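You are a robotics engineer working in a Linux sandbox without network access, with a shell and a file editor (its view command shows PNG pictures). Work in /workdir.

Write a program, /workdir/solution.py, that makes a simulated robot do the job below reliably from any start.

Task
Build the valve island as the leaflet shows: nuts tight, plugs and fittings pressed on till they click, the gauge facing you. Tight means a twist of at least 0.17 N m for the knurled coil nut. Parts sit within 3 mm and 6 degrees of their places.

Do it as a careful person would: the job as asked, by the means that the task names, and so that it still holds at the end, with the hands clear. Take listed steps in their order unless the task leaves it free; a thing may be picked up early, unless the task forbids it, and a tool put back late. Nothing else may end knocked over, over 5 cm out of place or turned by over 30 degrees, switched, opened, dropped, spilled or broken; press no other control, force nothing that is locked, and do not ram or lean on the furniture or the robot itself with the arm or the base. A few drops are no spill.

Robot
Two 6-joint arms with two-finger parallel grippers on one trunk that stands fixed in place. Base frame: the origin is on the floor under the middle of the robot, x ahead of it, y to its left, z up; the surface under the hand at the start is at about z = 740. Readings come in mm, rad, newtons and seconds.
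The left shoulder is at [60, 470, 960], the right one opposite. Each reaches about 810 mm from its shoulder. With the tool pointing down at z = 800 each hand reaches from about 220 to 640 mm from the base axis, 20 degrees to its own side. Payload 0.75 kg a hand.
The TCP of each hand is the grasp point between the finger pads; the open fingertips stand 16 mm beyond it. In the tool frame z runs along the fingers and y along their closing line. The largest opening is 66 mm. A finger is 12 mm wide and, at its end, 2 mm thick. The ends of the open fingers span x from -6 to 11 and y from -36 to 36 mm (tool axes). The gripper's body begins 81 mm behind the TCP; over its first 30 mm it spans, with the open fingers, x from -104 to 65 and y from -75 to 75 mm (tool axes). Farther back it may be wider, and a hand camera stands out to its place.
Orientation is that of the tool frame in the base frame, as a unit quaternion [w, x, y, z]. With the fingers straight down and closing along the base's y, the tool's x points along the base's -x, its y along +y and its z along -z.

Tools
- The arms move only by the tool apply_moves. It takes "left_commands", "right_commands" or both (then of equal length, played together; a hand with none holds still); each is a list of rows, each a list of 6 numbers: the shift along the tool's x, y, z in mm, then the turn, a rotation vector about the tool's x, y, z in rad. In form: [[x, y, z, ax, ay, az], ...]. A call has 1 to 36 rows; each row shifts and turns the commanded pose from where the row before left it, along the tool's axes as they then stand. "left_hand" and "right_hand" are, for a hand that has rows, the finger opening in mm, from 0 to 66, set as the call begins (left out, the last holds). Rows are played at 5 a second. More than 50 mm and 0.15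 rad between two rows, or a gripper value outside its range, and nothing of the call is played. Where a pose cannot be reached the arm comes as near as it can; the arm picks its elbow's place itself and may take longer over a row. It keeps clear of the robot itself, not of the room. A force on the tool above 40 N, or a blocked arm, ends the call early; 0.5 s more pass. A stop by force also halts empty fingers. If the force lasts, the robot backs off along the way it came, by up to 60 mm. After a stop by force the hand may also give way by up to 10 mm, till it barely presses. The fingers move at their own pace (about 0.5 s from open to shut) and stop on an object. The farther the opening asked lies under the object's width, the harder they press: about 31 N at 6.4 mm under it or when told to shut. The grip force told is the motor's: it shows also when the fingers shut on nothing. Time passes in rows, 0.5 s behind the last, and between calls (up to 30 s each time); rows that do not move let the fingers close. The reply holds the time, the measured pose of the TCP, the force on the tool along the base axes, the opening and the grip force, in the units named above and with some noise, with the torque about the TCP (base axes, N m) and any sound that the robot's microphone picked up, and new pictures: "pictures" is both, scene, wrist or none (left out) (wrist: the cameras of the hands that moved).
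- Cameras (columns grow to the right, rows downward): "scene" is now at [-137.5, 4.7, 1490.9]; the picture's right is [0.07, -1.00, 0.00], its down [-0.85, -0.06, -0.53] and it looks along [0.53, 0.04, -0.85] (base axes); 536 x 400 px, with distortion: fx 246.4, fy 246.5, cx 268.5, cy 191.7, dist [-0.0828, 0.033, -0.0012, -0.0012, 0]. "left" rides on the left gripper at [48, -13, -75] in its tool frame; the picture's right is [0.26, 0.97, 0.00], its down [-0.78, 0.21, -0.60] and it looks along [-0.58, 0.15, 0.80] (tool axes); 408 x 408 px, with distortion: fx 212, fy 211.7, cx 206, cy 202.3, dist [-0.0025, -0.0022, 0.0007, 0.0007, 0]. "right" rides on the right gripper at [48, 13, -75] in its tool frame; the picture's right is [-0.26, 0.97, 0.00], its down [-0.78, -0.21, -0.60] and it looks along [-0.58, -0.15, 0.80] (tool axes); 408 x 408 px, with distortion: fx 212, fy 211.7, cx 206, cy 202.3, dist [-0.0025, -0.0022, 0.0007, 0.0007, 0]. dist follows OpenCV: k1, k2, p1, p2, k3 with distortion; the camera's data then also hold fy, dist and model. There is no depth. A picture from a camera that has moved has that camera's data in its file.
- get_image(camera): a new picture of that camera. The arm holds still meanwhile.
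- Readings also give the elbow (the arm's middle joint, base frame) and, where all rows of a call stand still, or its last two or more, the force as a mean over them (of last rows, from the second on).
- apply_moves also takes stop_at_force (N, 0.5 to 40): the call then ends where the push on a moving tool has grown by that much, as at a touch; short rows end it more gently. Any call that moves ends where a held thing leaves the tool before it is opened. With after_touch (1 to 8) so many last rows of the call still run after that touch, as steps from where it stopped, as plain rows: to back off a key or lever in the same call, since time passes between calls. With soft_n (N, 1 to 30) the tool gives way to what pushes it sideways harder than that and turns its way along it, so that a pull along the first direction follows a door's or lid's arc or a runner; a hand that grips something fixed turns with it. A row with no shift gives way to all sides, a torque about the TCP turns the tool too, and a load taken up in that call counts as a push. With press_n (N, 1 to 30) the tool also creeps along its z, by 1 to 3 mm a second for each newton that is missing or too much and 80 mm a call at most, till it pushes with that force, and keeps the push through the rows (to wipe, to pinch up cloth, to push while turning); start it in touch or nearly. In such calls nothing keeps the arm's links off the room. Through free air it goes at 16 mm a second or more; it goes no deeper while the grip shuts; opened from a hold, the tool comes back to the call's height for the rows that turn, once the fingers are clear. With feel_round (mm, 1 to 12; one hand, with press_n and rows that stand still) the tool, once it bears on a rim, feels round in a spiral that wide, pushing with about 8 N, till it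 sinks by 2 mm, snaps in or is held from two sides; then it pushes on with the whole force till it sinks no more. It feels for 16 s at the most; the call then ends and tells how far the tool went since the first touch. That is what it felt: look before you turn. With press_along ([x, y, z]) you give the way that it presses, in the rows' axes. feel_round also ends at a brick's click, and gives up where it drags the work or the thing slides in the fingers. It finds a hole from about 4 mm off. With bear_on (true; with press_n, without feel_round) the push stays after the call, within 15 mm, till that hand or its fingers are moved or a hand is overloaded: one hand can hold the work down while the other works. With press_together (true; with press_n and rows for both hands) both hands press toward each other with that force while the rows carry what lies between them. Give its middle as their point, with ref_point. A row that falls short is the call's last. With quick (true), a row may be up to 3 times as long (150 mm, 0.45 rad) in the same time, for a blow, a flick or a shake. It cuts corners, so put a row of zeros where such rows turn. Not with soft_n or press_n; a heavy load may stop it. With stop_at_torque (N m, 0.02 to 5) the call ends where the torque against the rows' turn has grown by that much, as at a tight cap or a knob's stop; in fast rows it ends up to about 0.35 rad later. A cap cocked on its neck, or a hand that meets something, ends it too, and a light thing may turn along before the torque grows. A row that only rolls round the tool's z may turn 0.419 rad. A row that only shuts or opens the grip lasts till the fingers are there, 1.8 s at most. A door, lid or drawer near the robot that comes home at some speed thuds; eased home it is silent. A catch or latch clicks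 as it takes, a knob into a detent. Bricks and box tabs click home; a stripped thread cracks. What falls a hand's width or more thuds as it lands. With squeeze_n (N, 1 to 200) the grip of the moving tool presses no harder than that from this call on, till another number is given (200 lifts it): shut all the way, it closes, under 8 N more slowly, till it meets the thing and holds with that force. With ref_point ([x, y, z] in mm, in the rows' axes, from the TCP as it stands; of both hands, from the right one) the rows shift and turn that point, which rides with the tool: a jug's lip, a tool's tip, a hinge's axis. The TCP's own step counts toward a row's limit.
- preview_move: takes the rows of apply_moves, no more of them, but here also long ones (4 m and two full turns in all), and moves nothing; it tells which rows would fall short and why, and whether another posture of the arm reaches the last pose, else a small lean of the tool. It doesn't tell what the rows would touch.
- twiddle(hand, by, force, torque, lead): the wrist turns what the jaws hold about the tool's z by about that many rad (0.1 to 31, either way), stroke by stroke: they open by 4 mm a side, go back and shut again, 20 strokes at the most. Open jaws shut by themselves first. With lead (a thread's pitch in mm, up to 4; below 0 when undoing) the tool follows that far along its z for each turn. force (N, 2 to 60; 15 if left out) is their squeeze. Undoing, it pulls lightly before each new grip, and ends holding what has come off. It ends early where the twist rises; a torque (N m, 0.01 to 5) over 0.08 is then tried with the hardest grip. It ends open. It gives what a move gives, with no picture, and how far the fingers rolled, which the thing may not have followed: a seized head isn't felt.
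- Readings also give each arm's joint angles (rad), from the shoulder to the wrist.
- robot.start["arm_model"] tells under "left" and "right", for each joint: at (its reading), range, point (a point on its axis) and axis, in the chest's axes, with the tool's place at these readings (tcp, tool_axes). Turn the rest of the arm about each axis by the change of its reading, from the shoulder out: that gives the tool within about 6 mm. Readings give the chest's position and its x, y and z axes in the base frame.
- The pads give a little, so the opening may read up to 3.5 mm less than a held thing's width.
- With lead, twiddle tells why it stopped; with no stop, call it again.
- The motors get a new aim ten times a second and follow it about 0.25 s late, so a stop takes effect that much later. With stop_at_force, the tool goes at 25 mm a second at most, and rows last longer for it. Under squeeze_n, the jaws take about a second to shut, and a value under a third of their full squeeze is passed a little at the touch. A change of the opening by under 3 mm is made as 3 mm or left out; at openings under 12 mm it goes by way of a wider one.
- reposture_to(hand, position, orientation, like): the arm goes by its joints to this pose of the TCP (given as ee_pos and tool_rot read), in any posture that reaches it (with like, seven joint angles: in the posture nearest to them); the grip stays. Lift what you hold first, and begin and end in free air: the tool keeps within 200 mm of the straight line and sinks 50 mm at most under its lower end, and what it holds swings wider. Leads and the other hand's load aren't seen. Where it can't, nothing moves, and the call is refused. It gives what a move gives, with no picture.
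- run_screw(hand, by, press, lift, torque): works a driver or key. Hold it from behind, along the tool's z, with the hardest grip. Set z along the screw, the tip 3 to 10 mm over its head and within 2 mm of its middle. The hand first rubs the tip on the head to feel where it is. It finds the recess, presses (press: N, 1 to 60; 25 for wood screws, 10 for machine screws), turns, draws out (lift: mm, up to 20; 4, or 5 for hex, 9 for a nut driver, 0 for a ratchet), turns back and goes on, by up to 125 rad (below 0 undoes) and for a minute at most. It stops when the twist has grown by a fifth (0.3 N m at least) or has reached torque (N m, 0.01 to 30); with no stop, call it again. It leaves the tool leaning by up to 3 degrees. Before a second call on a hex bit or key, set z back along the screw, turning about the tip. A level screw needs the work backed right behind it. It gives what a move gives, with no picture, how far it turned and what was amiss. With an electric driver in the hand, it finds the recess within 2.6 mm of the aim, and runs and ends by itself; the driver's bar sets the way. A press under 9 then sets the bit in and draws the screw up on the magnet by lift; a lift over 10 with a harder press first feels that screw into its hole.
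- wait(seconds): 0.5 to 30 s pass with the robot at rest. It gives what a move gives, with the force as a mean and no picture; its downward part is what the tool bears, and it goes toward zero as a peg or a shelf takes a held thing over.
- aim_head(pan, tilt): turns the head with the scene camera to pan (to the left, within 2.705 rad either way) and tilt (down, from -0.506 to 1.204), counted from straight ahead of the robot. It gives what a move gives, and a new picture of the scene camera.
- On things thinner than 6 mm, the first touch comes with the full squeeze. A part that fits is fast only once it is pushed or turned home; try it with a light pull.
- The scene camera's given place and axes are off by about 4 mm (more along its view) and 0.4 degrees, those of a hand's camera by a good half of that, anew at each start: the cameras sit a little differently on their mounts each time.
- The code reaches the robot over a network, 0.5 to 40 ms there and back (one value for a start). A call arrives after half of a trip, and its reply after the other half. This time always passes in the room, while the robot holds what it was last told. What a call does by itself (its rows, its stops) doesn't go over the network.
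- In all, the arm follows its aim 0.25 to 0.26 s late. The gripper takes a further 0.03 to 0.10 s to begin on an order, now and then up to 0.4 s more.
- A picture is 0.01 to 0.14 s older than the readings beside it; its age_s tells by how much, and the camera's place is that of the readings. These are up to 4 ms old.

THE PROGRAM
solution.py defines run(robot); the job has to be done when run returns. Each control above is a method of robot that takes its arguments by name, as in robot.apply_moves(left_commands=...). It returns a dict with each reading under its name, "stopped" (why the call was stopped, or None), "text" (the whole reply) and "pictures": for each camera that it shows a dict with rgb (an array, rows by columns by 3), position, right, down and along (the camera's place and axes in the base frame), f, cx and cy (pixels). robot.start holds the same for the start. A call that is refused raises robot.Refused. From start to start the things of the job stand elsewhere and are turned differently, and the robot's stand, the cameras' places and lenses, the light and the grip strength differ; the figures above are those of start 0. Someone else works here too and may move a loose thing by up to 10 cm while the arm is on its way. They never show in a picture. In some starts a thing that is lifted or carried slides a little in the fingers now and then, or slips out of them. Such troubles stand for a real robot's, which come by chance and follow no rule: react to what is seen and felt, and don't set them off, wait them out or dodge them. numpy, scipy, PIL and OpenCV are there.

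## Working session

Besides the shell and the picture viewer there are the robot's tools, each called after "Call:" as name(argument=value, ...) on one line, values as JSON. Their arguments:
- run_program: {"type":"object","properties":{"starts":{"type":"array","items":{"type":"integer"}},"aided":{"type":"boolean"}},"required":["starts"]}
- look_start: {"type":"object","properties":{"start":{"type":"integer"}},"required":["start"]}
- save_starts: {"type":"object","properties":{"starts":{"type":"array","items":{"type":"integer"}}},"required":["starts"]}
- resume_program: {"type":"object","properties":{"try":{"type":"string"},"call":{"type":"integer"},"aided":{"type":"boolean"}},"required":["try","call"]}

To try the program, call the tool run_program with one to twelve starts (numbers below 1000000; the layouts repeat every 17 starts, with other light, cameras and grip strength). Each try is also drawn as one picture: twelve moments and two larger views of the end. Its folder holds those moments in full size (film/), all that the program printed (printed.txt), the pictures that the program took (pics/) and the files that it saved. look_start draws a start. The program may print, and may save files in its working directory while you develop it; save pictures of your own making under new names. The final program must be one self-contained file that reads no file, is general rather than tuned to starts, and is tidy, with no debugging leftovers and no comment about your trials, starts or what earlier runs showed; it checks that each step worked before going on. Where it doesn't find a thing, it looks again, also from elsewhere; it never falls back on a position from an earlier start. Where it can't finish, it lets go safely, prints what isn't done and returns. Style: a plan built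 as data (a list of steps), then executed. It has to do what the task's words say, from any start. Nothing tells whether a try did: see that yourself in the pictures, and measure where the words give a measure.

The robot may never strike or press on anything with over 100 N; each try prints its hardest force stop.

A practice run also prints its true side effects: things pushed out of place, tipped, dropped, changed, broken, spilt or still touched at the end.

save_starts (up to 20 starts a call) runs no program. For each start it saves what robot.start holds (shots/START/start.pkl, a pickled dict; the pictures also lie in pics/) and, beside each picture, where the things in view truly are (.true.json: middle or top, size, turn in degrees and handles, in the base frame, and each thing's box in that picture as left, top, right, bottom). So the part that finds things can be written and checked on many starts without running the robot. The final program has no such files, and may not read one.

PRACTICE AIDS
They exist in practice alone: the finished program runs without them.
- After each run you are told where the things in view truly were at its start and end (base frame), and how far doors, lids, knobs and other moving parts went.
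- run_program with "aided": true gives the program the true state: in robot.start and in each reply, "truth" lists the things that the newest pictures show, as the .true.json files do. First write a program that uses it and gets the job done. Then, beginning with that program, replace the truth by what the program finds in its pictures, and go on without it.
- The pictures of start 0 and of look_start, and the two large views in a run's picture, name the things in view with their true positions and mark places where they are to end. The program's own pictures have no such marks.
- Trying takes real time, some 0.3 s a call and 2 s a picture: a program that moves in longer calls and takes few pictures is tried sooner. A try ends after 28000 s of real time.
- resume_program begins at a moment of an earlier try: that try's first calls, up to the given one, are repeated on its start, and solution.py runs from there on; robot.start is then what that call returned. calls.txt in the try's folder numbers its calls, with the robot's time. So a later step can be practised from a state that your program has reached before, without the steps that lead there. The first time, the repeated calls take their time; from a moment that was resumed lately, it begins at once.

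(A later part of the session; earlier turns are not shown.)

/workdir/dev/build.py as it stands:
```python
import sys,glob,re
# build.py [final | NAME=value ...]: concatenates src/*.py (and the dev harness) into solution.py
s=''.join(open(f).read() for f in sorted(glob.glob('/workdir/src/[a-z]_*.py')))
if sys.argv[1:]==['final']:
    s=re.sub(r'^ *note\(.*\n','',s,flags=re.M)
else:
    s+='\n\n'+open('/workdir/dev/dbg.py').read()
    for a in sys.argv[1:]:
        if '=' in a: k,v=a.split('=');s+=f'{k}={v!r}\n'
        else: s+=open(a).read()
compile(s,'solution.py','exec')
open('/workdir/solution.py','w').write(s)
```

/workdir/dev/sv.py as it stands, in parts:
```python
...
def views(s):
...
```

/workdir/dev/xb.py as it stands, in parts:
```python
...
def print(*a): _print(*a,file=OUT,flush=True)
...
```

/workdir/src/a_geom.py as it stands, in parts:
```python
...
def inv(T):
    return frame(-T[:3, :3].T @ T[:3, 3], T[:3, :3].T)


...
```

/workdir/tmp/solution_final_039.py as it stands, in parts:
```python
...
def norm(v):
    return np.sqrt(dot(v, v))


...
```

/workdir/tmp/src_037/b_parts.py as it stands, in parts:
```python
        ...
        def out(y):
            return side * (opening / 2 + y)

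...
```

```bash
cd /workdir && cat > tmp/seq.py <<'EOF'
import sys,glob,json,os,re
import numpy as np
def load(d):
    calls=[l.split() for l in open(d+'/calls.txt')]
    pics=sorted((int(os.path.basename(p).split('_')[0]),os.path.basename(p)[:-5].split('_')[1],json.load(open(p))) for p in glob.glob(d+'/pics/*.json') if not os.path.basename(p).startswith('000'))
    return calls,pics
def seq(d):
    calls,pics=load(d);k=0;out=[];cur=''
    for c in calls:
        t=c[3]
        if t in('get_image','aim_head'):
            n,cam,j=pics[k];k+=1
            p=np.array(j['position']);a=np.array(j['along'])
            out.append((int(c[0]),float(c[1]),cur,n,cam,p,a));cur=''
        elif t=='apply_moves': cur+='m'
        elif t=='reposture_to': cur+='R'
    return out
if __name__=='__main__':
    for e in seq(sys.argv[1]):
        cur=re.sub(r'm+',lambda m:f'm{len(m.group())}',e[2])
        print(e[0],f'{e[1]:.0f}',cur,e[3],e[4][0],*( [] if e[4]=='scene' else e[5].round().astype(int)),end=' | ')
EOF
python tmp/seq.py runs/039_start50; echo; echo; python tmp/seq.py runs/039_start51
```

```text
7 12 Rm1Rm1Rm1 9 s | 11 19 Rm1 14 l 389 28 958 | 15 24 Rm1 19 l 415 13 882 | 19 34 Rm1 24 l 476 7 978 | 23 39 Rm1 29 l 505 193 1019 | 27 43 Rm1 33 l 348 136 1027 | 33 52 Rm1Rm1 41 r 407 -110 974 | 37 58 Rm1 46 r 429 -118 891 | 41 67 Rm1 51 r 480 -111 979 | 45 72 Rm1 56 r 532 -290 1024 | 49 76 Rm1 60 r 356 -244 1028 | 56 104 Rm1Rm2 69 l 315 40 809 | 58 105  71 s | 66 116 m4Rm1 80 l 472 -16 891 | 69 119 m1 84 l 474 -16 870 | 86 158 m15 106 l 473 -19 800 | 91 164 m3 111 l 473 -19 843 | 95 172 Rm1 116 l 338 154 886 | 97 174  118 s | 102 183 m1Rm1 123 l 439 188 892 | 106 189 Rm1 128 l 521 96 900 | 111 202 Rm2 134 l 595 204 918 | 115 208 Rm1 139 l 528 294 886 | 119 222 Rm1 144 l 304 164 868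 | 121 224  146 s | 129 234 m4Rm1 154 l 346 10 850 | 140 254 m5Rm1Rm1 167 r 322 37 832 | 142 255  169 s | 150 266 m4Rm1 177 r 495 -40 914 | 153 269 m1 180 r 495 -40 895 | 170 308 m15 200 r 497 -38 822 | 175 313 m3 205 r 497 -38 868 | 181 326 Rm1Rm1 212 l 490 178 872 | 183 327  214 s | 192 338 m5Rm1 223 l 351 8 856 | 203 356 m5Rm1Rm1 235 r 329 32 848 | 205 357  237 s | 213 367 m4Rm1 245 r 507 -95 932 | 216 370 m1 248 r 509 -94 920 | 233 408 m15 267 r 510 -93 846 | 238 413 m3 272 r 510 -92 888 | 244 424 Rm1Rm1 279 l 500 103 818 | 246 426  281 s | 254 437 m4Rm1 289 l 484 -15 902 | 257 440 m1 292 l 484 -14 880 | 268 464 m9 304 l 483 -16 835 | 273 469 m3 309 l 483 -17 877 | 277 476 Rm1 314 l 528 267 876 | 279 478  316 s | 288 490 m5Rm1 325 l 358 9 854 | 300 512 m5Rm1Rm2 338 r 392 21 897 | 302 513  340 s | 310 524 m4Rm1 348 r 567 -55 978 | 313 527 m1 351 r 566 -56 962 | 322 544 m7 361 r 564 -54 942 | 332 566 m8 371 r 565 -53 912 | 337 571 m3 377 r 565 -53 954 | 343 582 Rm1Rm1 383 l 561 206 863 | 345 584  385 s | 353 595 m4Rm1 393 l 346 8 848 | 364 616 m5Rm1Rm1 405 r 334 38 844 | 366 617  407 s | 374 628 m4Rm1 415 r 508 -94 927 | 377 631 m1 418 r 507 -95 911 | 386 648 m7 427 r 506 -93 892 | 395 667 m7 437 r 511 -94 868 | 400 672 m3 442 r 510 -94 912 | 404 682 Rm1 446 r 442 -328 814 | 406 684  448 s | 414 697 m4Rm1 456 r 534 -69 893 | 417 700 m1 459 r 533 -68 876 | 426 713 m7 468 r 499 -14 908 | 432 723 Rm1Rm1 475 l 490 -13 889 | 452 772 m18 496 l 490 -13 862 | 473 822 m19 518 l 490 -14 858 | 500 878 m25 546 l 490 -16 857 | 527 937 m25 574 l 490 -15 855 | 554 997 m25 603 l 492 -17 853 | 574 1033 m12Rm3Rm1 623 l 492 -11 882 | 595 1070 m12Rm4Rm1 645 l 489 -12 855 | 602 1085 m1Rm1Rm1 652 r 438 -272 827 | 604 1086  654 s | 612 1098 m4Rm1 662 r 536 -121 908 | 615 1101 m1 665 r 536 -119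 889 | 623 1112 m6 673 r 506 -68 924 | 627 1120 Rm1 677 r 572 -141 887 | 645 1171 m16 696 r 572 -141 861 | 662 1222 m15 714 r 571 -141 859 | 679 1270 m15 731 r 571 -142 859 | 696 1320 m15 749 r 572 -140 856 | 717 1363 m12Rm4Rm1 771 r 572 -142 856 | 723 1376 m1Rm2 777 r 368 -245 840 | 725 1377  779 s | 733 1392 m4Rm1 787 r 541 -168 922 | 736 1395 m1 790 r 544 -168 905 | 744 1406 m6 798 r 515 -119 937 | 748 1412 Rm1 802 r 574 -189 907 | 768 1462 m18 823 r 573 -188 882 | 785 1508 m15 840 r 574 -187 880 | 810 1562 m23 866 r 574 -188 876 | 836 1617 m24 893 r 575 -187 873 | 855 1644 m10Rm4Rm1 912 r 572 -190 876 | 861 1658 m1Rm2 918 r 411 -241 821 | 863 1660  920 s | 871 1673 m4Rm1 928 r 465 18 881 | 874 1675 m1 931 r 465 17 863 | 879 1679 m3 936 r 466 18 865 | 891 1700 m10 948 r 465 18 890 | 895 1710 Rm1 952 r 522 -311 896 | 897 1711  954 s | 905 1724 m4Rm1 962 r 550 -56 956 | 908 1727 m1 965 r 548 -56 936 | 923 1756 m13 980 r 548 -52 964 | 927 1766 Rm1 984 r 458 -371 865 | 929 1768  986 s | 937 1780 m4Rm1 994 r 493 -94 924 | 940 1783 m1 997 r 492 -95 902 | 950 1801 m8 1007 r 491 -93 933 | 954 1815 Rm1 1011 r 568 -350 837 | 956 1816  1013 s | 964 1830 m4Rm1 1021 r 428 -7 870 | 976 1854 m5Rm1Rm2 1033 l 416 -6 881 | 978 1855  1035 s | 986 1868 m4Rm1 1043 l 551 132 864 | 989 1871 m1 1046 l 550 131 844 | 999 1887 m8 1056 l 555 131 866 | 1005 1902 Rm1Rm1 1062 r 564 -243 834 | 1007 1903  1064 s | 1015 1915 m4Rm1 1072 r 461 32 846 | 1018 1918 m1 1075 r 458 34 827 | 1029 1936 m9 1086 r 454 32 845 | 1033 1944 Rm1 1090 r 579 -259 884 | 1035 1945  1092 s | 1044 1957 m5Rm1 1101 r 483 -152 905 | 1047 1960 m1 1104 r 485 -152 886 | 1056 1977 m7 1113 r 486 -154 866 | 1062 1984 m4 1119 r 483 -155 906 | 1066 1991 Rm1 1123 r 600 -328 890 | 1068 1992  1125 s | 1076 2004 m4Rm1 1133 r 527 -152 908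 | 1079 2006 m1 1136 r 527 -153 890 | 1090 2025 m9 1147 r 529 -151 914 | 

7 11 Rm1Rm1Rm1 8 s | 11 18 Rm1 13 l 404 24 958 | 15 23 Rm1 18 l 412 6 883 | 19 32 Rm1 23 l 468 4 979 | 23 37 Rm1 28 l 500 189 1018 | 27 41 Rm1 32 l 343 137 1026 | 33 51 Rm1Rm1 40 r 421 -114 974 | 37 55 Rm1 45 r 433 -121 895 | 41 65 Rm1 50 r 485 -134 971 | 45 70 Rm1 55 r 531 -309 1018 | 49 74 Rm1 59 r 353 -263 1018 | 56 104 Rm1Rm2 68 l 270 76 815 | 58 105  70 s | 66 117 m4Rm1 79 l 469 -22 900 | 69 119 m1 83 l 469 -22 882 | 86 156 m15 105 l 470 -23 808 | 91 161 m3 110 l 470 -24 850 | 95 170 Rm1 115 l 364 226 883 | 97 171  117 s | 102 177 m1Rm1 122 s | 106 181 Rm1 126 l 324 175 948 | 110 188 Rm1 131 l 301 183 894 | 114 195 Rm1 135 l 398 67 885 | 119 209 Rm2 141 l 460 192 918 | 123 215 Rm1 146 l 388 294 884 | 127 229 Rm1 151 l 390 173 889 | 129 230  153 s | 137 240 m4Rm1 161 l 341 28 871 | 148 261 m5Rm1Rm1 174 r 281 56 832 | 150 262  176 s | 158 272 m4Rm1 184 r 501 -45 916 | 161 275 m1 187 r 502 -46 895 | 178 314 m15 207 r 501 -44 823 | 183 319 m3 212 r 501 -43 865 | 189 332 Rm1Rm1 219 l 343 130 880 | 191 333  221 s | 199 342 m4Rm1 229 l 320 29 862 | 210 359 m5Rm1Rm1 241 r 291 58 851 | 212 361  243 s | 220 371 m4Rm1 251 r 510 -99 932 | 223 374 m1 254 r 512 -98 918 | 241 414 m16 274 r 510 -98 842 | 246 419 m3 279 r 511 -98 885 | 252 430 Rm1Rm1 286 l 549 186 813 | 254 431  288 s | 262 443 m4Rm1 296 l 478 -21 898 | 265 445 m1 299 l 476 -21 878 | 277 472 m10 312 l 476 -23 830 | 282 477 m3 317 l 476 -23 875 | 289 494 Rm1Rm2 325 r 456 44 888 | 291 495  327 s | 300 506 m5Rm1 336 r 555 -77 970 | 303 509 m1 339 r 554 -73 953 | 315 534 m10 352 r 555 -75 903 | 320 539 m3 357 r 554 -75 945 | 326 551 Rm1Rm1 364 l 526 141 865 | 328 552  366 s | 336 563 m4Rm1 374 l 346 -9 846 | 347 584 m5Rm1Rm1 386 r 353 24 853 | 349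 585  388 s | 357 596 m4Rm1 396 r 514 -99 936 | 360 599 m1 399 r 513 -99 918 | 372 624 m10 412 r 513 -99 868 | 377 628 m3 417 r 513 -98 911 | 381 639 Rm1 421 r 466 -343 819 | 383 640  423 s | 391 653 m4Rm1 431 r 538 -77 903 | 394 656 m1 434 r 537 -74 886 | 403 669 m7 443 r 507 -18 917 | 409 680 Rm1Rm1 450 l 486 -19 891 | 427 727 m16 469 l 485 -19 863 | 446 775 m17 489 l 487 -20 864 | 469 827 m21 513 l 488 -22 861 | 496 884 m25 542 l 487 -22 859 | 523 943 m25 570 l 486 -21 857 | 552 998 m25Rm1 600 l 485 -19 857 | 559 1005 m3Rm1 607 l 484 -19 857 | 566 1018 m1Rm1Rm1 614 r 462 -233 830 | 568 1019  616 s | 577 1035 m4Rm2 625 r 538 -126 916 | 580 1037 m1 628 r 539 -125 900 | 589 1050 m7 637 r 509 -74 927 | 593 1058 Rm1 641 r 574 -148 901 | 613 1109 m18 662 r 576 -149 874 | 638 1164 m23 688 r 577 -150 872 | 665 1221 m25 716 r 578 -150 869 | 692 1280 m25 744 r 578 -150 868 | 721 1332 m20Rm4Rm1 774 r 574 -149 868 | 726 1340 m1Rm1 779 r 437 -289 848 | 728 1341  781 s | 736 1353 m4Rm1 789 r 534 -162 934 | 739 1356 m1 792 r 534 -162 917 | 747 1367 m6 800 r 518 -111 945 | 751 1374 Rm1 804 r 575 -196 918 | 769 1420 m16 823 r 573 -198 888 | 788 1470 m17 842 r 573 -198 885 | 813 1523 m23 868 r 574 -200 883 | 840 1578 m25 896 r 573 -200 881 | 865 1633 m21Rm1 921 r 574 -196 908 | 878 1646 m4Rm4Rm1 934 r 573 -196 882 | 884 1659 m1Rm2 941 r 403 -141 821 | 886 1660  943 s | 894 1672 m4Rm1 951 r 470 10 880 | 897 1675 m1 954 r 473 11 861 | 908 1694 m9 965 r 470 12 886 | 912 1700 Rm1 969 r 460 -274 845 | 914 1702  971 s | 923 1715 m5Rm1 980 r 478 -46 905 | 926 1718 m1 983 r 478 -43 886 | 937 1737 m9 994 r 479 -40 913 | 941 1742 Rm1 998 r 437 -250 868 | 943 1744  1000 s | 951 1755 m4Rm1 1008 r 494 -97 928 | 954 1758 m1 1011 r 497 -96 910 | 965 1777 m9 1022 r 496 -94 935 | 969 1791 Rm1 1026 r 579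 -342 850 | 971 1792  1028 s | 979 1806 m4Rm1 1036 r 414 -26 860 | 991 1830 m5Rm1Rm2 1048 l 402 -6 884 | 993 1831  1050 s | 1001 1844 m4Rm1 1058 l 563 136 858 | 1004 1847 m1 1061 l 562 138 833 | 1014 1864 m8 1071 l 565 137 862 | 1020 1878 Rm1Rm1 1077 r 578 -239 827 | 1022 1879  1079 s | 1030 1892 m4Rm1 1087 r 467 25 848 | 1033 1894 m1 1090 r 465 24 827 | 1043 1910 m8 1100 r 465 26 851 | 1047 1918 Rm1 1104 r 589 -248 885 | 1049 1919  1106 s | 1057 1930 m4Rm1 1114 r 481 -155 903 | 1060 1932 m1 1117 r 483 -156 888 | 1069 1950 m7 1126 r 486 -155 869 | 1076 1959 m5 1133 r 483 -154 908 | 1080 1965 Rm1 1137 r 612 -317 895 | 1082 1967  1139 s | 1090 1978 m4Rm1 1147 r 532 -158 916 | 1093 1981 m1 1150 r 533 -156 899 | 1102 1998 m7 1159 r 534 -156 877 | 1108 2005 m4 1165 r 530 -156 916 | 
```

```bash
cd /workdir && python dev/build.py && md5sum solution.py tmp/solution_final_039.py
```

```text
652f3e3528e16d7f478363e442e974d5  solution.py
96351e54d0f378be8f365feee4e955f5  tmp/solution_final_039.py
```

Call:
run_program(starts=[50,51], aided=true)

```text
start 50: the program ran to its end; ended at 1962 s after 1052 calls; force stops 0; side effects: none; picture: runs/040_start50/film.png
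truly, at the start (base frame, mm): blue valve middle [418.0, 32.0, 753.0], turned -106.0 degrees; solenoid coil middle [572.0, 284.0, 755.0], turned -88.0 degrees; green valve middle [358.0, 162.0, 753.0], turned -107.0 degrees; solenoid coil middle [617.0, 208.0, 755.0], turned -107.0 degrees; red valve middle [499.0, 144.0, 753.0], turned -98.0 degrees; solenoid coil middle [592.0, 113.0, 755.0], turned -96.0 degrees; knurled coil nut middle [405.0, -194.0, 748.0], turned 72.0 degrees; coil plug middle [498.0, -260.0, 754.0], turned -90.0 degrees; knurled coil nut middle [408.0, -246.0, 748.0], turned 123.0 degrees; coil plug middle [525.0, -315.0, 754.0], turned -112.0 degrees; knurled coil nut middle [382.0, -330.0, 748.0], turned 98.0 degrees; coil plug middle [521.0, -373.0, 754.0], turned -78.0 degrees; bronze silencer middle [592.0, -264.0, 770.0], turned -66.0 degrees; bronze silencer middle [621.0, -328.0, 770.0], turned -66.0 degrees; stem elbow middle [646.0, -248.0, 765.0], turned -66.0 degrees; pressure gauge middle [672.0, -306.0, 778.0], turned -66.0 degrees
truly, at the end (base frame, mm): blue valve middle [577.0, 3.0, 781.0], turned -90.0 degrees; solenoid coil middle [576.0, -52.0, 809.0], turned -89.0 degrees; green valve middle [577.0, -52.0, 781.0], turned -90.0 degrees; solenoid coil middle [576.0, -107.0, 809.0], turned -90.0 degrees; red valve middle [577.0, -107.0, 781.0], turned -90.0 degrees; solenoid coil middle [575.0, 3.0, 809.0], turned -90.0 degrees; knurled coil nut middle [591.0, 3.0, 832.0], turned 4.0 degrees; coil plug middle [553.0, 3.0, 819.0], turned -91.0 degrees; knurled coil nut middle [591.0, -52.0, 832.0], turned 42.0 degrees; coil plug middle [553.0, -52.0, 819.0], turned -90.0 degrees; knurled coil nut middle [591.0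, -107.0, 832.0], turned -150.0 degrees; coil plug middle [553.0, -107.0, 819.0], turned -90.0 degrees; bronze silencer middle [599.0, 53.0, 791.0], turned 134.0 degrees; bronze silencer middle [555.0, 53.0, 791.0], turned 0.0 degrees; stem elbow middle [551.0, -164.0, 786.0], turned -90.0 degrees; pressure gauge middle [603.0, -157.0, 800.0], turned -90.0 degrees
The valve island is built.

start 51: the program ran to its end; ended at 2059 s after 1146 calls; force stops 0; side effects: none; picture: runs/040_start51/film.png
truly, at the start (base frame, mm): blue valve middle [379.0, 102.0, 753.0], turned -88.0 degrees; solenoid coil middle [624.0, 258.0, 755.0], turned -58.0 degrees; green valve middle [394.0, 237.0, 753.0], turned -106.0 degrees; solenoid coil middle [471.0, 71.0, 755.0], turned -78.0 degrees; red valve middle [377.0, 147.0, 753.0], turned -90.0 degrees; solenoid coil middle [585.0, 139.0, 755.0], turned -113.0 degrees; knurled coil nut middle [397.0, -220.0, 748.0], turned 121.0 degrees; coil plug middle [464.0, -199.0, 754.0], turned -125.0 degrees; knurled coil nut middle [477.0, -314.0, 748.0], turned 72.0 degrees; coil plug middle [527.0, -311.0, 754.0], turned -113.0 degrees; knurled coil nut middle [445.0, -249.0, 748.0], turned 88.0 degrees; coil plug middle [499.0, -247.0, 754.0], turned -75.0 degrees; bronze silencer middle [605.0, -250.0, 770.0], turned -68.0 degrees; bronze silencer middle [631.0, -315.0, 770.0], turned -68.0 degrees; stem elbow middle [660.0, -235.0, 765.0], turned -68.0 degrees; pressure gauge middle [683.0, -294.0, 778.0], turned -68.0 degrees
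truly, at the end (base frame, mm): blue valve middle [577.0, 2.0, 781.0], turned -90.0 degrees; solenoid coil middle [575.0, -107.0, 809.0], turned -90.0 degrees; green valve middle [577.0, -53.0, 781.0], turned -90.0 degrees; solenoid coil middle [576.0, 2.0, 809.0], turned -90.0 degrees; red valve middle [577.0, -107.0, 781.0], turned -91.0 degrees; solenoid coil middle [576.0, -52.0, 809.0], turned -90.0 degrees; knurled coil nut middle [591.0, -108.0, 832.0], turned 23.0 degrees; coil plug middle [553.0, 2.0, 819.0], turned -90.0 degrees; knurled coil nut middle [591.0, -53.0, 832.0], turned -178.0 degrees; coil plug middle [553.0, -52.0, 819.0], turned -90.0 degrees; knurled coil nut middle [591.0, 3.0, 832.0], turned 19.0 degrees; coil plug middle [553.0, -107.0, 819.0], turned -91.0 degrees; bronze silencer middle [599.0, 52.0, 791.0], turned 127.0 degrees; bronze silencer middle [555.0, 53.0, 791.0], turned 0.0 degrees; stem elbow middle [551.0, -164.0, 786.0], turned -90.0 degrees; pressure gauge middle [603.0, -157.0, 800.0], turned -90.0 degrees
The valve island is built.
```

```bash
cd /workdir && sed -n 554,600p runs/039_start50/calls.txt | tr '\n' ';'; echo; echo; sed -n 536,563p runs/039_start51/calls.txt | tr '\n' ';'; echo; echo; sed -n 852,882p runs/039_start51/calls.txt | tr '\n' ';'; echo; grep -h "stops so" -r runs/040_start50/out.txt | head -2; python - <<'EOF'
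import pickle
L=pickle.load(open('/workdir/runs/040_start50/log.pkl','rb'))
for t,k,r in L:
    if r.get('stopped'): print(r['text']);break
print(L[-1][2]['text'][-400:])
EOF
cat > solution.py <<'EOF'
def run(robot):
    print(robot.start.get("stopped"))
    print(robot.start["text"])
EOF
```

```text
554 996.9 s get_image;555 998.4 s apply_moves;556 999.5 s apply_moves;557 1000.7 s apply_moves;558 1004.6 s apply_moves;559 1008.4 s apply_moves;560 1009.5 s apply_moves;561 1010.7 s apply_moves;562 1011.8 s apply_moves;563 1015.0 s apply_moves;564 1017.6 s apply_moves;565 1019.1 s apply_moves;566 1020.8 s apply_moves;567 1022.0 s reposture_to;568 1024.2 s apply_moves;569 1025.2 s apply_moves;570 1026.9 s apply_moves;571 1028.0 s reposture_to;572 1031.8 s apply_moves;573 1032.8 s wait;574 1032.8 s get_image;575 1034.9 s apply_moves;576 1036.1 s apply_moves;577 1040.4 s apply_moves;578 1044.4 s apply_moves;579 1045.5 s apply_moves;580 1049.1 s apply_moves;581 1053.2 s apply_moves;582 1054.1 s apply_moves;583 1055.0 s apply_moves;584 1056.2 s apply_moves;585 1058.4 s apply_moves;586 1059.6 s apply_moves;587 1060.3 s reposture_to;588 1062.3 s apply_moves;589 1063.4 s apply_moves;590 1065.5 s apply_moves;591 1066.6 s apply_moves;592 1067.4 s reposture_to;593 1069.3 s apply_moves;594 1070.3 s wait;595 1070.4 s get_image;596 1071.8 s apply_moves;597 1072.8 s reposture_to;598 1076.7 s apply_moves;599 1077.4 s reposture_to;600 1084.0 s apply_moves;

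536 969.2 s apply_moves;537 973.3 s apply_moves;538 977.2 s apply_moves;539 978.4 s apply_moves;540 979.5 s apply_moves;541 980.6 s apply_moves;542 984.5 s apply_moves;543 988.5 s apply_moves;544 989.6 s apply_moves;545 990.8 s apply_moves;546 991.9 s apply_moves;547 993.4 s apply_moves;548 994.5 s apply_moves;549 995.2 s reposture_to;550 996.8 s apply_moves;551 997.8 s wait;552 997.8 s get_image;553 999.2 s apply_moves;554 1000.8 s apply_moves;555 1001.7 s apply_moves;556 1002.4 s reposture_to;557 1004.0 s apply_moves;558 1005.0 s wait;559 1005.0 s get_image;560 1006.5 s apply_moves;561 1007.5 s reposture_to;562 1011.5 s apply_moves;563 1012.2 s reposture_to;

852 1603.4 s apply_moves;853 1604.5 s apply_moves;854 1609.6 s apply_moves;855 1613.5 s apply_moves;856 1614.8 s apply_moves;857 1615.9 s apply_moves;858 1617.1 s apply_moves;859 1621.9 s apply_moves;860 1623.0 s apply_moves;861 1624.5 s apply_moves;862 1625.7 s reposture_to;863 1631.6 s apply_moves;864 1632.6 s wait;865 1632.6 s get_image;866 1634.9 s apply_moves;867 1636.2 s apply_moves;868 1637.1 s apply_moves;869 1638.0 s apply_moves;870 1638.7 s reposture_to;871 1639.9 s apply_moves;872 1641.0 s apply_moves;873 1641.9 s apply_moves;874 1643.0 s apply_moves;875 1643.8 s reposture_to;876 1644.9 s apply_moves;877 1645.9 s wait;878 1645.9 s get_image;879 1647.5 s apply_moves;880 1648.9 s reposture_to;881 1656.8 s apply_moves;882 1657.8 s apply_moves;
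t: 450.2
left_ee_pos: [453.4, 326.5, 1004.0]
left_tool_rot: [0.136, -0.286, 0.943, -0.103]
left_ft_force: [-1.6, 0.4, -0.4]
left_moment: [0.03, -0.1, 0.02]
left_gripper_width: 36.8
left_gripper_force: 0.1
left_joint angles: [0.349, 0.0, 0.0, 1.799, 0.003, 1.0, 0.934]
left_elbow: [115.8, 450.0, 1260.0]
right_ee_pos: [532.7, -38.8, 882.3]
right_tool_rot: [0.389, -0.032, 0.92, -0.039]
right_ft_force: [0.2, -0.2, 0.1]
right_moment: [-0.02, 0.0, -0.04]
right_gripper_width: 0.0
right_gripper_force: 19.7
right_joint angles: [0.929, 0.85, 0.0, 1.035, -0.84, 0.942, 1.262]
right_elbow: [218.0, -257.9, 1113.2]
right joints allow a turn about the tool's z of: [1.745, -4.189]
chest position: [-0.0, 0.1, 959.8]
chest axes: [[1.0, 0.0, 0.0], [0.0, 1.0, 0.0], [0.0, 0.0, 1.0]]
head pan, tilt: [-0.002, 0.998]
stopped in row 11 (right hand): the held thing left the tool; the commanded pose is now the measured one
[6.5, 3.5, -0.2]
right_moment: [0.02, -0.1, -0.02]
right_gripper_width: 48.0
right_gripper_force: 0.1
right_joint angles: [0.353, 0.005, 0.0, 1.792, 0.0, 1.004, 0.585]
right_elbow: [117.0, -448.9, 1260.0]
right joints allow a turn about the tool's z of: [2.443, -3.491]
chest position: [-0.0, 0.1, 959.8]
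chest axes: [[1.0, 0.0, 0.0], [0.0, 1.0, 0.0], [0.0, 0.0, 1.0]]
head pan, tilt: [-0.002, 0.998]
```

Call:
resume_program(try="runs/039_start50", call=568, aided=true)

```text
start 50: the program ran to its end; ended at 1024 s after 0 calls; force stops 1, the hardest at 40 N; side effects: none; picture: runs/041_start50/film.png
truly, at the start (base frame, mm): blue valve middle [418.0, 32.0, 753.0], turned -106.0 degrees; solenoid coil middle [572.0, 284.0, 755.0], turned -88.0 degrees; green valve middle [358.0, 162.0, 753.0], turned -107.0 degrees; solenoid coil middle [617.0, 208.0, 755.0], turned -107.0 degrees; red valve middle [499.0, 144.0, 753.0], turned -98.0 degrees; solenoid coil middle [592.0, 113.0, 755.0], turned -96.0 degrees; knurled coil nut middle [405.0, -194.0, 748.0], turned 72.0 degrees; coil plug middle [498.0, -260.0, 754.0], turned -90.0 degrees; knurled coil nut middle [408.0, -246.0, 748.0], turned 123.0 degrees; coil plug middle [525.0, -315.0, 754.0], turned -112.0 degrees; knurled coil nut middle [382.0, -330.0, 748.0], turned 98.0 degrees; coil plug middle [521.0, -373.0, 754.0], turned -78.0 degrees; bronze silencer middle [592.0, -264.0, 770.0], turned -66.0 degrees; bronze silencer middle [621.0, -328.0, 770.0], turned -66.0 degrees; stem elbow middle [646.0, -248.0, 765.0], turned -66.0 degrees; pressure gauge middle [672.0, -306.0, 778.0], turned -66.0 degrees
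truly, at the end (base frame, mm): blue valve middle [577.0, 3.0, 781.0], turned -89.0 degrees; solenoid coil middle [576.0, -52.0, 809.0], turned -90.0 degrees; green valve middle [578.0, -52.0, 781.0], turned -90.0 degrees; solenoid coil middle [575.0, -107.0, 809.0], turned -90.0 degrees; red valve middle [577.0, -108.0, 781.0], turned -91.0 degrees; solenoid coil middle [575.0, 3.0, 809.0], turned -91.0 degrees; knurled coil nut middle [405.0, -194.0, 748.0], turned 72.0 degrees; coil plug middle [498.0, -260.0, 754.0], turned -90.0 degrees; knurled coil nut middle [591.0, 3.0, 833.0], turned -152.0 degrees; coil plug middle [525.0, -315.0, 754.0], turned -112.0 degrees; knurled coil nut middle [382.0, -330.0, 748.0], turned 98.0 degrees; coil plug middle [521.0, -373.0, 754.0], turned -78.0 degrees; bronze silencer middle [592.0, -264.0, 770.0], turned -66.0 degrees; bronze silencer middle [621.0, -328.0, 770.0], turned -66.0 degrees; stem elbow middle [646.0, -248.0, 765.0], turned -66.0 degrees; pressure gauge middle [672.0, -306.0, 778.0], turned -66.0 degrees
stopped in row 6 (left hand): the held thing left the tool; the commanded pose is now the measured one
t: 1024.2
left_ee_pos: [579.2, -16.1, 888.1]
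left_tool_rot: [0.382, 0.359, 0.839, -0.143]
left_ft_force: [2.4, -2.3, 0.2]
left_moment: [0.11, 0.13, 0.03]
left_gripper_width: 33.6
left_gripper_force: 0.1
left_joint angles: [0.749, 0.904, 0.0, 0.927, 0.028, 0.471, -0.08]
left_elbow: [259.9, 284.0, 1098.9]
right_ee_pos: [451.5, -326.7, 1006.8]
right_tool_rot: [0.154, 0.135, 0.975, 0.082]
right_ft_force: [0.5, 0.1, -0.2]
right_moment: [-0.01, 0.0, -0.02]
right_gripper_width: 32.0
right_gripper_force: 0.0
right_joint angles: [0.351, -0.012, 0.0, 1.805, 0.002, 0.998, 0.625]
right_elbow: [113.0, -450.9, 1261.0]
left joints allow a turn about the tool's z of: [2.967, -3.142]
chest position: [-0.0, 0.1, 959.8]
chest axes: [[1.0, 0.0, 0.0], [0.0, 1.0, 0.0], [0.0, 0.0, 1.0]]
head pan, tilt: [-0.002, 1.0]
stops so far: 1, the hardest at 40 N
stopped in row 6 (left hand): the held thing left the tool; the commanded pose is now the measured one
```

Call:
resume_program(try="runs/039_start51", call=859, aided=true)

```text
start 51: the program ran to its end; ended at 1622 s after 0 calls; force stops 1, the hardest at 40 N; side effects: vi coil2 is still touched; picture: runs/042_start51/film.png
truly, at the start (base frame, mm): blue valve middle [379.0, 102.0, 753.0], turned -88.0 degrees; solenoid coil middle [624.0, 258.0, 755.0], turned -58.0 degrees; green valve middle [394.0, 237.0, 753.0], turned -106.0 degrees; solenoid coil middle [471.0, 71.0, 755.0], turned -78.0 degrees; red valve middle [377.0, 147.0, 753.0], turned -90.0 degrees; solenoid coil middle [585.0, 139.0, 755.0], turned -113.0 degrees; knurled coil nut middle [397.0, -220.0, 748.0], turned 121.0 degrees; coil plug middle [464.0, -199.0, 754.0], turned -125.0 degrees; knurled coil nut middle [477.0, -314.0, 748.0], turned 72.0 degrees; coil plug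 middle [527.0, -311.0, 754.0], turned -113.0 degrees; knurled coil nut middle [445.0, -249.0, 748.0], turned 88.0 degrees; coil plug middle [499.0, -247.0, 754.0], turned -75.0 degrees; bronze silencer middle [605.0, -250.0, 770.0], turned -68.0 degrees; bronze silencer middle [631.0, -315.0, 770.0], turned -68.0 degrees; stem elbow middle [660.0, -235.0, 765.0], turned -68.0 degrees; pressure gauge middle [683.0, -294.0, 778.0], turned -68.0 degrees
truly, at the end (base frame, mm): blue valve middle [577.0, 3.0, 781.0], turned -89.0 degrees; solenoid coil middle [576.0, 2.0, 809.0], turned -88.0 degrees; green valve middle [577.0, -53.0, 781.0], turned -90.0 degrees; solenoid coil middle [576.0, -52.0, 809.0], turned -90.0 degrees; red valve middle [577.0, -108.0, 781.0], turned -90.0 degrees; solenoid coil middle [575.0, -108.0, 809.0], turned -90.0 degrees; knurled coil nut middle [591.0, -107.0, 832.0], turned 18.0 degrees; coil plug middle [464.0, -199.0, 754.0], turned -125.0 degrees; knurled coil nut middle [591.0, -53.0, 832.0], turned -178.0 degrees; coil plug middle [527.0, -311.0, 754.0], turned -113.0 degrees; knurled coil nut middle [591.0, 2.0, 832.0], turned 17.0 degrees; coil plug middle [499.0, -247.0, 754.0], turned -75.0 degrees; bronze silencer middle [605.0, -250.0, 770.0], turned -68.0 degrees; bronze silencer middle [631.0, -315.0, 770.0], turned -68.0 degrees; stem elbow middle [660.0, -235.0, 765.0], turned -68.0 degrees; pressure gauge middle [683.0, -294.0, 778.0], turned -68.0 degrees
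stopped in row 13 (right hand): the force on the tool passed its limit at 40 N (the readings are from after the stop); the commanded pose is now the measured one
t: 1621.9
left_ee_pos: [451.8, 329.6, 1006.0]
left_tool_rot: [0.123, -0.415, 0.893, -0.124]
left_ft_force: [-0.7, 0.4, 0.1]
left_moment: [-0.03, 0.02, 0.01]
left_gripper_width: 34.3
left_gripper_force: 0.0
left_joint angles: [0.342, -0.014, 0.0, 1.81, 0.007, 0.995, 1.206]
left_elbow: [112.0, 451.2, 1261.0]
right_ee_pos: [571.1, -105.5, 835.8]
right_tool_rot: [0.271, 0.06, 0.961, -0.011]
right_ft_force: [7.8, 9.4, 0.0]
right_moment: [0.01, -0.08, -0.05]
right_gripper_width: 0.0
right_gripper_force: 23.2
right_joint angles: [0.745, 0.885, 0.0, 1.018, -0.513, 0.922, 1.119]
right_elbow: [258.1, -286.9, 1104.1]
right joints allow a turn about the tool's z of: [1.92, -4.189]
chest position: [0.0, -0.0, 959.8]
chest axes: [[1.0, 0.0, 0.0], [0.0, 1.0, 0.0], [0.0, 0.0, 1.0]]
head pan, tilt: [-0.002, 1.002]
stops so far: 1, the hardest at 40 N
stopped in row 13 (right hand): the force on the tool passed its limit at 40 N (the readings are from after the stop); the commanded pose is now the measured one
```

```bash
cd /workdir && cp tmp/solution_final_039.py tmp/keep.py && grep -l "force on the tool" runs/03[2-8]*/out.txt runs/040*/out.txt 2>/dev/null | wc -l; ls -d runs/03[2-8]* runs/040* | wc -l; grep -H "force on the tool" runs/03[2-8]*/out.txt runs/040*/out.txt | grep -v "trouble raised" | cut -c1-140 | head -20
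cat > tmp/frc.py <<'EOF'
import pickle,glob,sys,numpy as np
np.set_printoptions(precision=1,suppress=True,linewidth=200)
allf=[]
for d in sorted(sum((glob.glob(f'/workdir/runs/{n}_start*') for n in sys.argv[1:]),[])):
    L=pickle.load(open(d+'/log.pkl','rb'));rows=[]
    for i,(t,k,r) in enumerate(L):
        if 'stop_at_torque' in k:
            a='left' if 'left_commands' in k else 'right'
            rows.append((i+1,a=='left',*r[a+'_ft_force'],np.linalg.norm(r[a+'_ft_force']),bool(r['stopped']),r[a+'_gripper_width'],r[a+'_ee_pos'][1]))
    rows=np.array(rows);allf.append(rows)
    w=rows[rows[:,5].argmax()]
    print(d[-11:],len(rows),'median',np.median(rows[:,5]).round(1),'p90',np.percentile(rows[:,5],90).round(1),'worst',w)
A=np.vstack(allf);print(np.percentile(A[:,5],[50,75,90,97,99,100]))
for l in (0,1):
    B=A[A[:,1]==l];print(l,len(B),B[:,2:5].mean(0),B[:,2:5].std(0))
EOF
python tmp/frc.py 037 040
```

```text
2
59
runs/033_start4/out.txt:[829 p137 t1372 c115]   >> apply_moves stopped in row 2 (right hand): the force on the tool changed by as much as wa
runs/033_start9/out.txt:[737 p129 t1377 c206]   >> apply_moves stopped in row 16 (left hand): the force on the tool passed its limit at 40 N
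runs/033_start9/out.txt:[737 p129 t1377 c206] TROUBLE the left arm was stopped in row 16 (left hand): the force on the tool passed its limit
037_start31 78 median 15.5 p90 23.7 worst [764.    0.  -19.7 -19.    6.3  28.1   0.   22.5 -51.2]
037_start32 76 median 14.5 p90 16.7 worst [770.    0.  -13.5 -13.5   3.7  19.4   0.   22.1 -41.2]
037_start33 78 median 13.4 p90 17.2 worst [453.    1.  -16.2  11.1   3.3  19.9   0.   22.2   3.4]
037_start34 80 median 13.2 p90 15.4 worst [497.    1.  -14.1   9.4   4.6  17.6   0.   22.1   3.3]
037_start35 78 median 13.3 p90 19.3 worst [590.    0.  -15.6 -17.1   7.3  24.3   0.   22.   -7. ]
037_start36 77 median 14.7 p90 18.5 worst [599.    0.  -14.2 -14.2   2.1  20.2   0.   23.  -44.1]
037_start37 78 median 14.0 p90 18.3 worst [484.    1.  -16.   10.7   3.4  19.5   0.   22.1   6.7]
037_start38 76 median 15.3 p90 17.4 worst [639.    0.  -13.1 -14.4   3.9  19.9   0.   22.7 -43.5]
037_start39 79 median 14.7 p90 17.6 worst [426.    0.  -11.1 -14.6   4.4  18.9   0.   22.1  -2.2]
037_start40 78 median 13.4 p90 15.3 worst [405.    1.  -14.3   8.9   2.8  17.1   0.   22.1   6.1]
037_start41 76 median 12.8 p90 14.7 worst [496.    1.  -14.7   8.2   2.3  17.    0.   22.3  11.9]
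037_start42 78 median 12.8 p90 16.2 worst [ 752.     0.   -14.1  -13.2    2.    19.4    0.    22.9 -105.9]
040_start50 78 median 11.0 p90 16.2 worst [477.    1.  -15.5  10.9   4.2  19.4   0.   22.    5.7]
040_start51 78 median 16.2 p90 20.0 worst [572.    1.  -18.3  15.1   5.   24.2   0.   22.1   1. ]
[13.9 15.9 17.8 19.9 23.6 28.1]
0 783 [-8.6 -9.8  1.3] [3.  3.3 1.7]
1 305 [-11.7   6.7   2.1] [4.  2.7 1.4]
```

Call:
resume_program(try="runs/039_start50", call=564, aided=true)

```text
start 50: the program ran to its end; ended at 1018 s after 0 calls; force stops 1, the hardest at 40 N; side effects: vi coil2 is still touched; picture: runs/043_start50/film.png
truly, at the start (base frame, mm): blue valve middle [418.0, 32.0, 753.0], turned -106.0 degrees; solenoid coil middle [572.0, 284.0, 755.0], turned -88.0 degrees; green valve middle [358.0, 162.0, 753.0], turned -107.0 degrees; solenoid coil middle [617.0, 208.0, 755.0], turned -107.0 degrees; red valve middle [499.0, 144.0, 753.0], turned -98.0 degrees; solenoid coil middle [592.0, 113.0, 755.0], turned -96.0 degrees; knurled coil nut middle [405.0, -194.0, 748.0], turned 72.0 degrees; coil plug middle [498.0, -260.0, 754.0], turned -90.0 degrees; knurled coil nut middle [408.0, -246.0, 748.0], turned 123.0 degrees; coil plug middle [525.0, -315.0, 754.0], turned -112.0 degrees; knurled coil nut middle [382.0, -330.0, 748.0], turned 98.0 degrees; coil plug middle [521.0, -373.0, 754.0], turned -78.0 degrees; bronze silencer middle [592.0, -264.0, 770.0], turned -66.0 degrees; bronze silencer middle [621.0, -328.0, 770.0], turned -66.0 degrees; stem elbow middle [646.0, -248.0, 765.0], turned -66.0 degrees; pressure gauge middle [672.0, -306.0, 778.0], turned -66.0 degrees
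truly, at the end (base frame, mm): blue valve middle [577.0, 3.0, 781.0], turned -89.0 degrees; solenoid coil middle [576.0, -52.0, 809.0], turned -90.0 degrees; green valve middle [578.0, -52.0, 781.0], turned -90.0 degrees; solenoid coil middle [575.0, -107.0, 809.0], turned -90.0 degrees; red valve middle [577.0, -108.0, 781.0], turned -91.0 degrees; solenoid coil middle [575.0, 3.0, 809.0], turned -90.0 degrees; knurled coil nut middle [405.0, -194.0, 748.0], turned 72.0 degrees; coil plug middle [498.0, -260.0, 754.0], turned -90.0 degrees; knurled coil nut middle [591.0, 3.0, 833.0], turned -152.0 degrees; coil plug middle [525.0, -315.0, 754.0], turned -112.0 degrees; knurled coil nut middle [382.0, -330.0, 748.0], turned 98.0 degrees; coil plug middle [521.0, -373.0, 754.0], turned -78.0 degrees; bronze silencer middle [592.0, -264.0, 770.0], turned -66.0 degrees; bronze silencer middle [621.0, -328.0, 770.0], turned -66.0 degrees; stem elbow middle [646.0, -248.0, 765.0], turned -66.0 degrees; pressure gauge middle [672.0, -306.0, 778.0], turned -66.0 degrees
stopped in row 10 (left hand): the force on the tool passed its limit at 40 N (the readings are from after the stop); the commanded pose is now the measured one
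t: 1017.6
left_ee_pos: [584.6, -6.2, 833.6]
left_tool_rot: [0.403, 0.39, 0.814, -0.149]
left_ft_force: [3.8, -4.0, -6.3]
left_moment: [-0.21, -0.18, 0.11]
left_gripper_width: 39.2
left_gripper_force: 17.4
left_joint angles: [0.719, 0.963, 0.0, 1.03, 0.244, 0.269, -0.379]
left_elbow: [270.9, 285.0, 1081.9]
right_ee_pos: [451.5, -326.7, 1006.8]
right_tool_rot: [0.154, 0.135, 0.975, 0.082]
right_ft_force: [0.4, 0.0, -0.2]
right_moment: [0.0, 0.0, -0.02]
right_gripper_width: 32.0
right_gripper_force: 0.0
right_joint angles: [0.351, -0.012, 0.0, 1.805, 0.002, 0.998, 0.625]
right_elbow: [113.0, -450.9, 1261.0]
left joints allow a turn about the tool's z of: [2.618, -3.491]
chest position: [0.5, -0.2, 959.8]
chest axes: [[1.0, 0.0, -0.0006], [0.0, 1.0, 0.0003], [0.0006, -0.0003, 1.0]]
head pan, tilt: [-0.002, 1.0]
stops so far: 1, the hardest at 40 N
stopped in row 10 (left hand): the force on the tool passed its limit at 40 N (the readings are from after the stop); the commanded pose is now the measured one
```

```bash
cd /workdir && grep -n "def tighten" -A56 src/g_skills.py | grep -n "note" ; grep -A32 "===== tighten blue nut" runs/040_start50/out.txt | cut -c1-170
cat > tmp/nz.py <<'EOF'
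import pickle,glob,sys,numpy as np
from scipy.spatial.transform import Rotation as Ro
np.set_printoptions(precision=1,suppress=True,linewidth=220)
PAD=np.array([3.4,0,13.]);TIPS=np.array([(x,y,16.2) for x in(-1.5,8.4) for y in(-17,17)])
def pose(r,a):
    w,x,y,z=r[a+'_tool_rot'];T=np.eye(4);T[:3,:3]=Ro.from_quat([x,y,z,w]).as_matrix();T[:3,3]=r[a+'_ee_pos'];return T
for d in sorted(sum((glob.glob(f'/workdir/runs/{n}_start*') for n in sys.argv[1:]),[])):
    L=pickle.load(open(d+'/log.pkl','rb'));V=[v for v in pickle.load(open(d+'/views.pkl','rb')) if v['arm']!='scene']
    idx=[i for i,(t,k,r) in enumerate(L) if 'stop_at_torque' in k]
    groups=np.split(idx,np.flatnonzero(np.diff(idx)>22)+1)
    for g in groups:
        a='left' if 'left_commands' in L[g[0]][1] else 'right'
        out=[]
        for i in g[-7:]:
            v=min((v for v in V if v['arm']==a),key=lambda v:abs(v['call']-i))
            C=np.linalg.inv(pose(L[v['call']-1][2],a))@v['tool'];top=v['M'][2,3]+56
            def clear(j):
                T=pose(L[j][2],a)@C;return (TIPS@T[:3,:3].T+T[:3,3])[:,2].min()-top
            st=bool(L[i][2]['stopped']);back=i+3 if st else i+1
            ang=np.degrees(Ro.from_matrix(pose(L[i-1][2],a)[:3,:3].T@pose(L[i][2],a)[:3,:3]).magnitude())
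            out.append(f"{clear(i-1):4.1f}/{clear(i):4.1f}/{clear(back):4.1f}{'*%d'%ang if st else ''}")
        print(d[-7:],a[0],len(g),' '.join(out))
EOF
python tmp/nz.py 037 040
```

```text
11:505-        note("tighten", arm.name, azimuths[[0, -1]], slant(grasp))
20:514-            note("   at", arm.miss(at(azimuths[0])))
27:521-            note("   stroke", round(height, 2), free, reached, arm.opening)
[452 p75 t744 c55] ===== tighten blue nut
[452 p75 t744 c55] STEP tighten blue nut 0
[452 p75 t744 c55] tighten left [ -2. -78.] 130.0
[458 p76 t755 c55]   register False 0.86 356 [-0.66  0.31 -0.15 -0.04 -0.57  0.31]
[458 p76 t755 c55]   inspect blue nut 0.89 73 [ 0.04 -0.3   7.77 -0.11 -0.46 -0.  ]
[460 p76 t758 c55]   miss [-0.79  0.53 -3.28]
[461 p76 t759 c55]   miss [ 0.31 -1.38  0.56]
[461 p76 t759 c55]    at [ 0.31 -1.38  0.56]
[463 p76 t764 c55]    stroke 7.77 True -78.0 22.8
[464 p76 t768 c55]    at [-1.3   0.47 -1.86]
[466 p76 t773 c55]    stroke 7.51 True -78.0 22.8
[467 p76 t777 c55]    at [-1.07 -0.99 -1.97]
[469 p76 t782 c55]    stroke 7.24 True -78.0 22.4
[470 p76 t786 c55]    at [-1.33 -0.32 -2.04]
[472 p76 t791 c55]    stroke 6.98 True -78.0 22.4
[474 p76 t796 c55]   miss [-1.11 -0.75 -2.94]
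[475 p76 t797 c55]   miss [-1.89 -0.23 -3.39]
[475 p76 t797 c55]    at [-1.89 -0.23 -3.39]
[477 p76 t801 c55]    stroke 6.71 True -78.0 22.0
[479 p76 t806 c56]   settle [0.4 0.3 0.4]
[480 p77 t806 c56]   register False 0.79 567 [ 0.1  -0.21  0.29 -0.1  -0.02 -0.29]
[480 p77 t806 c56]   inspect blue nut 0.89 77 [ 0.29 -0.16  6.14  0.06 -0.24  0.  ]
[480 p77 t806 c56]    at [-0.98 -0.22 -1.83]
[482 p77 t812 c56]    stroke 6.14 True -78.0 22.0
[483 p77 t815 c56]    at [-0.17 -0.64 -2.21]
[485 p77 t820 c56]    stroke 5.88 True -78.0 22.4
[486 p77 t824 c56]    at [-0.2   0.   -2.73]
[488 p77 t829 c56]    stroke 5.61 True -78.0 22.4
[489 p77 t833 c56]    at [-0.74 -0.42 -1.94]
[491 p77 t838 c56]    stroke 5.35 True -78.0 22.4
[492 p77 t842 c56]    at [ 0.76  0.27 -2.59]
[494 p77 t847 c56]    stroke 5.08 True -78.0 22.8
[496 p77 t852 c56]   settle [0.4 0.2 0.5]Traceback (most recent call last):
  File "/workdir/tmp/nz.py", line 16, in <module>
    C=np.linalg.inv(pose(L[v['call']-1][2],a))@v['tool'];top=v['M'][2,3]+56
                    ~~~~^^^^^^^^^^^^^^^^^^^^^
  File "/workdir/tmp/nz.py", line 6, in pose
    w,x,y,z=r[a+'_tool_rot'];T=np.eye(4);T[:3,:3]=Ro.from_quat([x,y,z,w]).as_matrix();T[:3,3]=r[a+'_ee_pos'];return T
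            ~^^^^^^^^^^^^^^^
KeyError: 'right_tool_rot'
```

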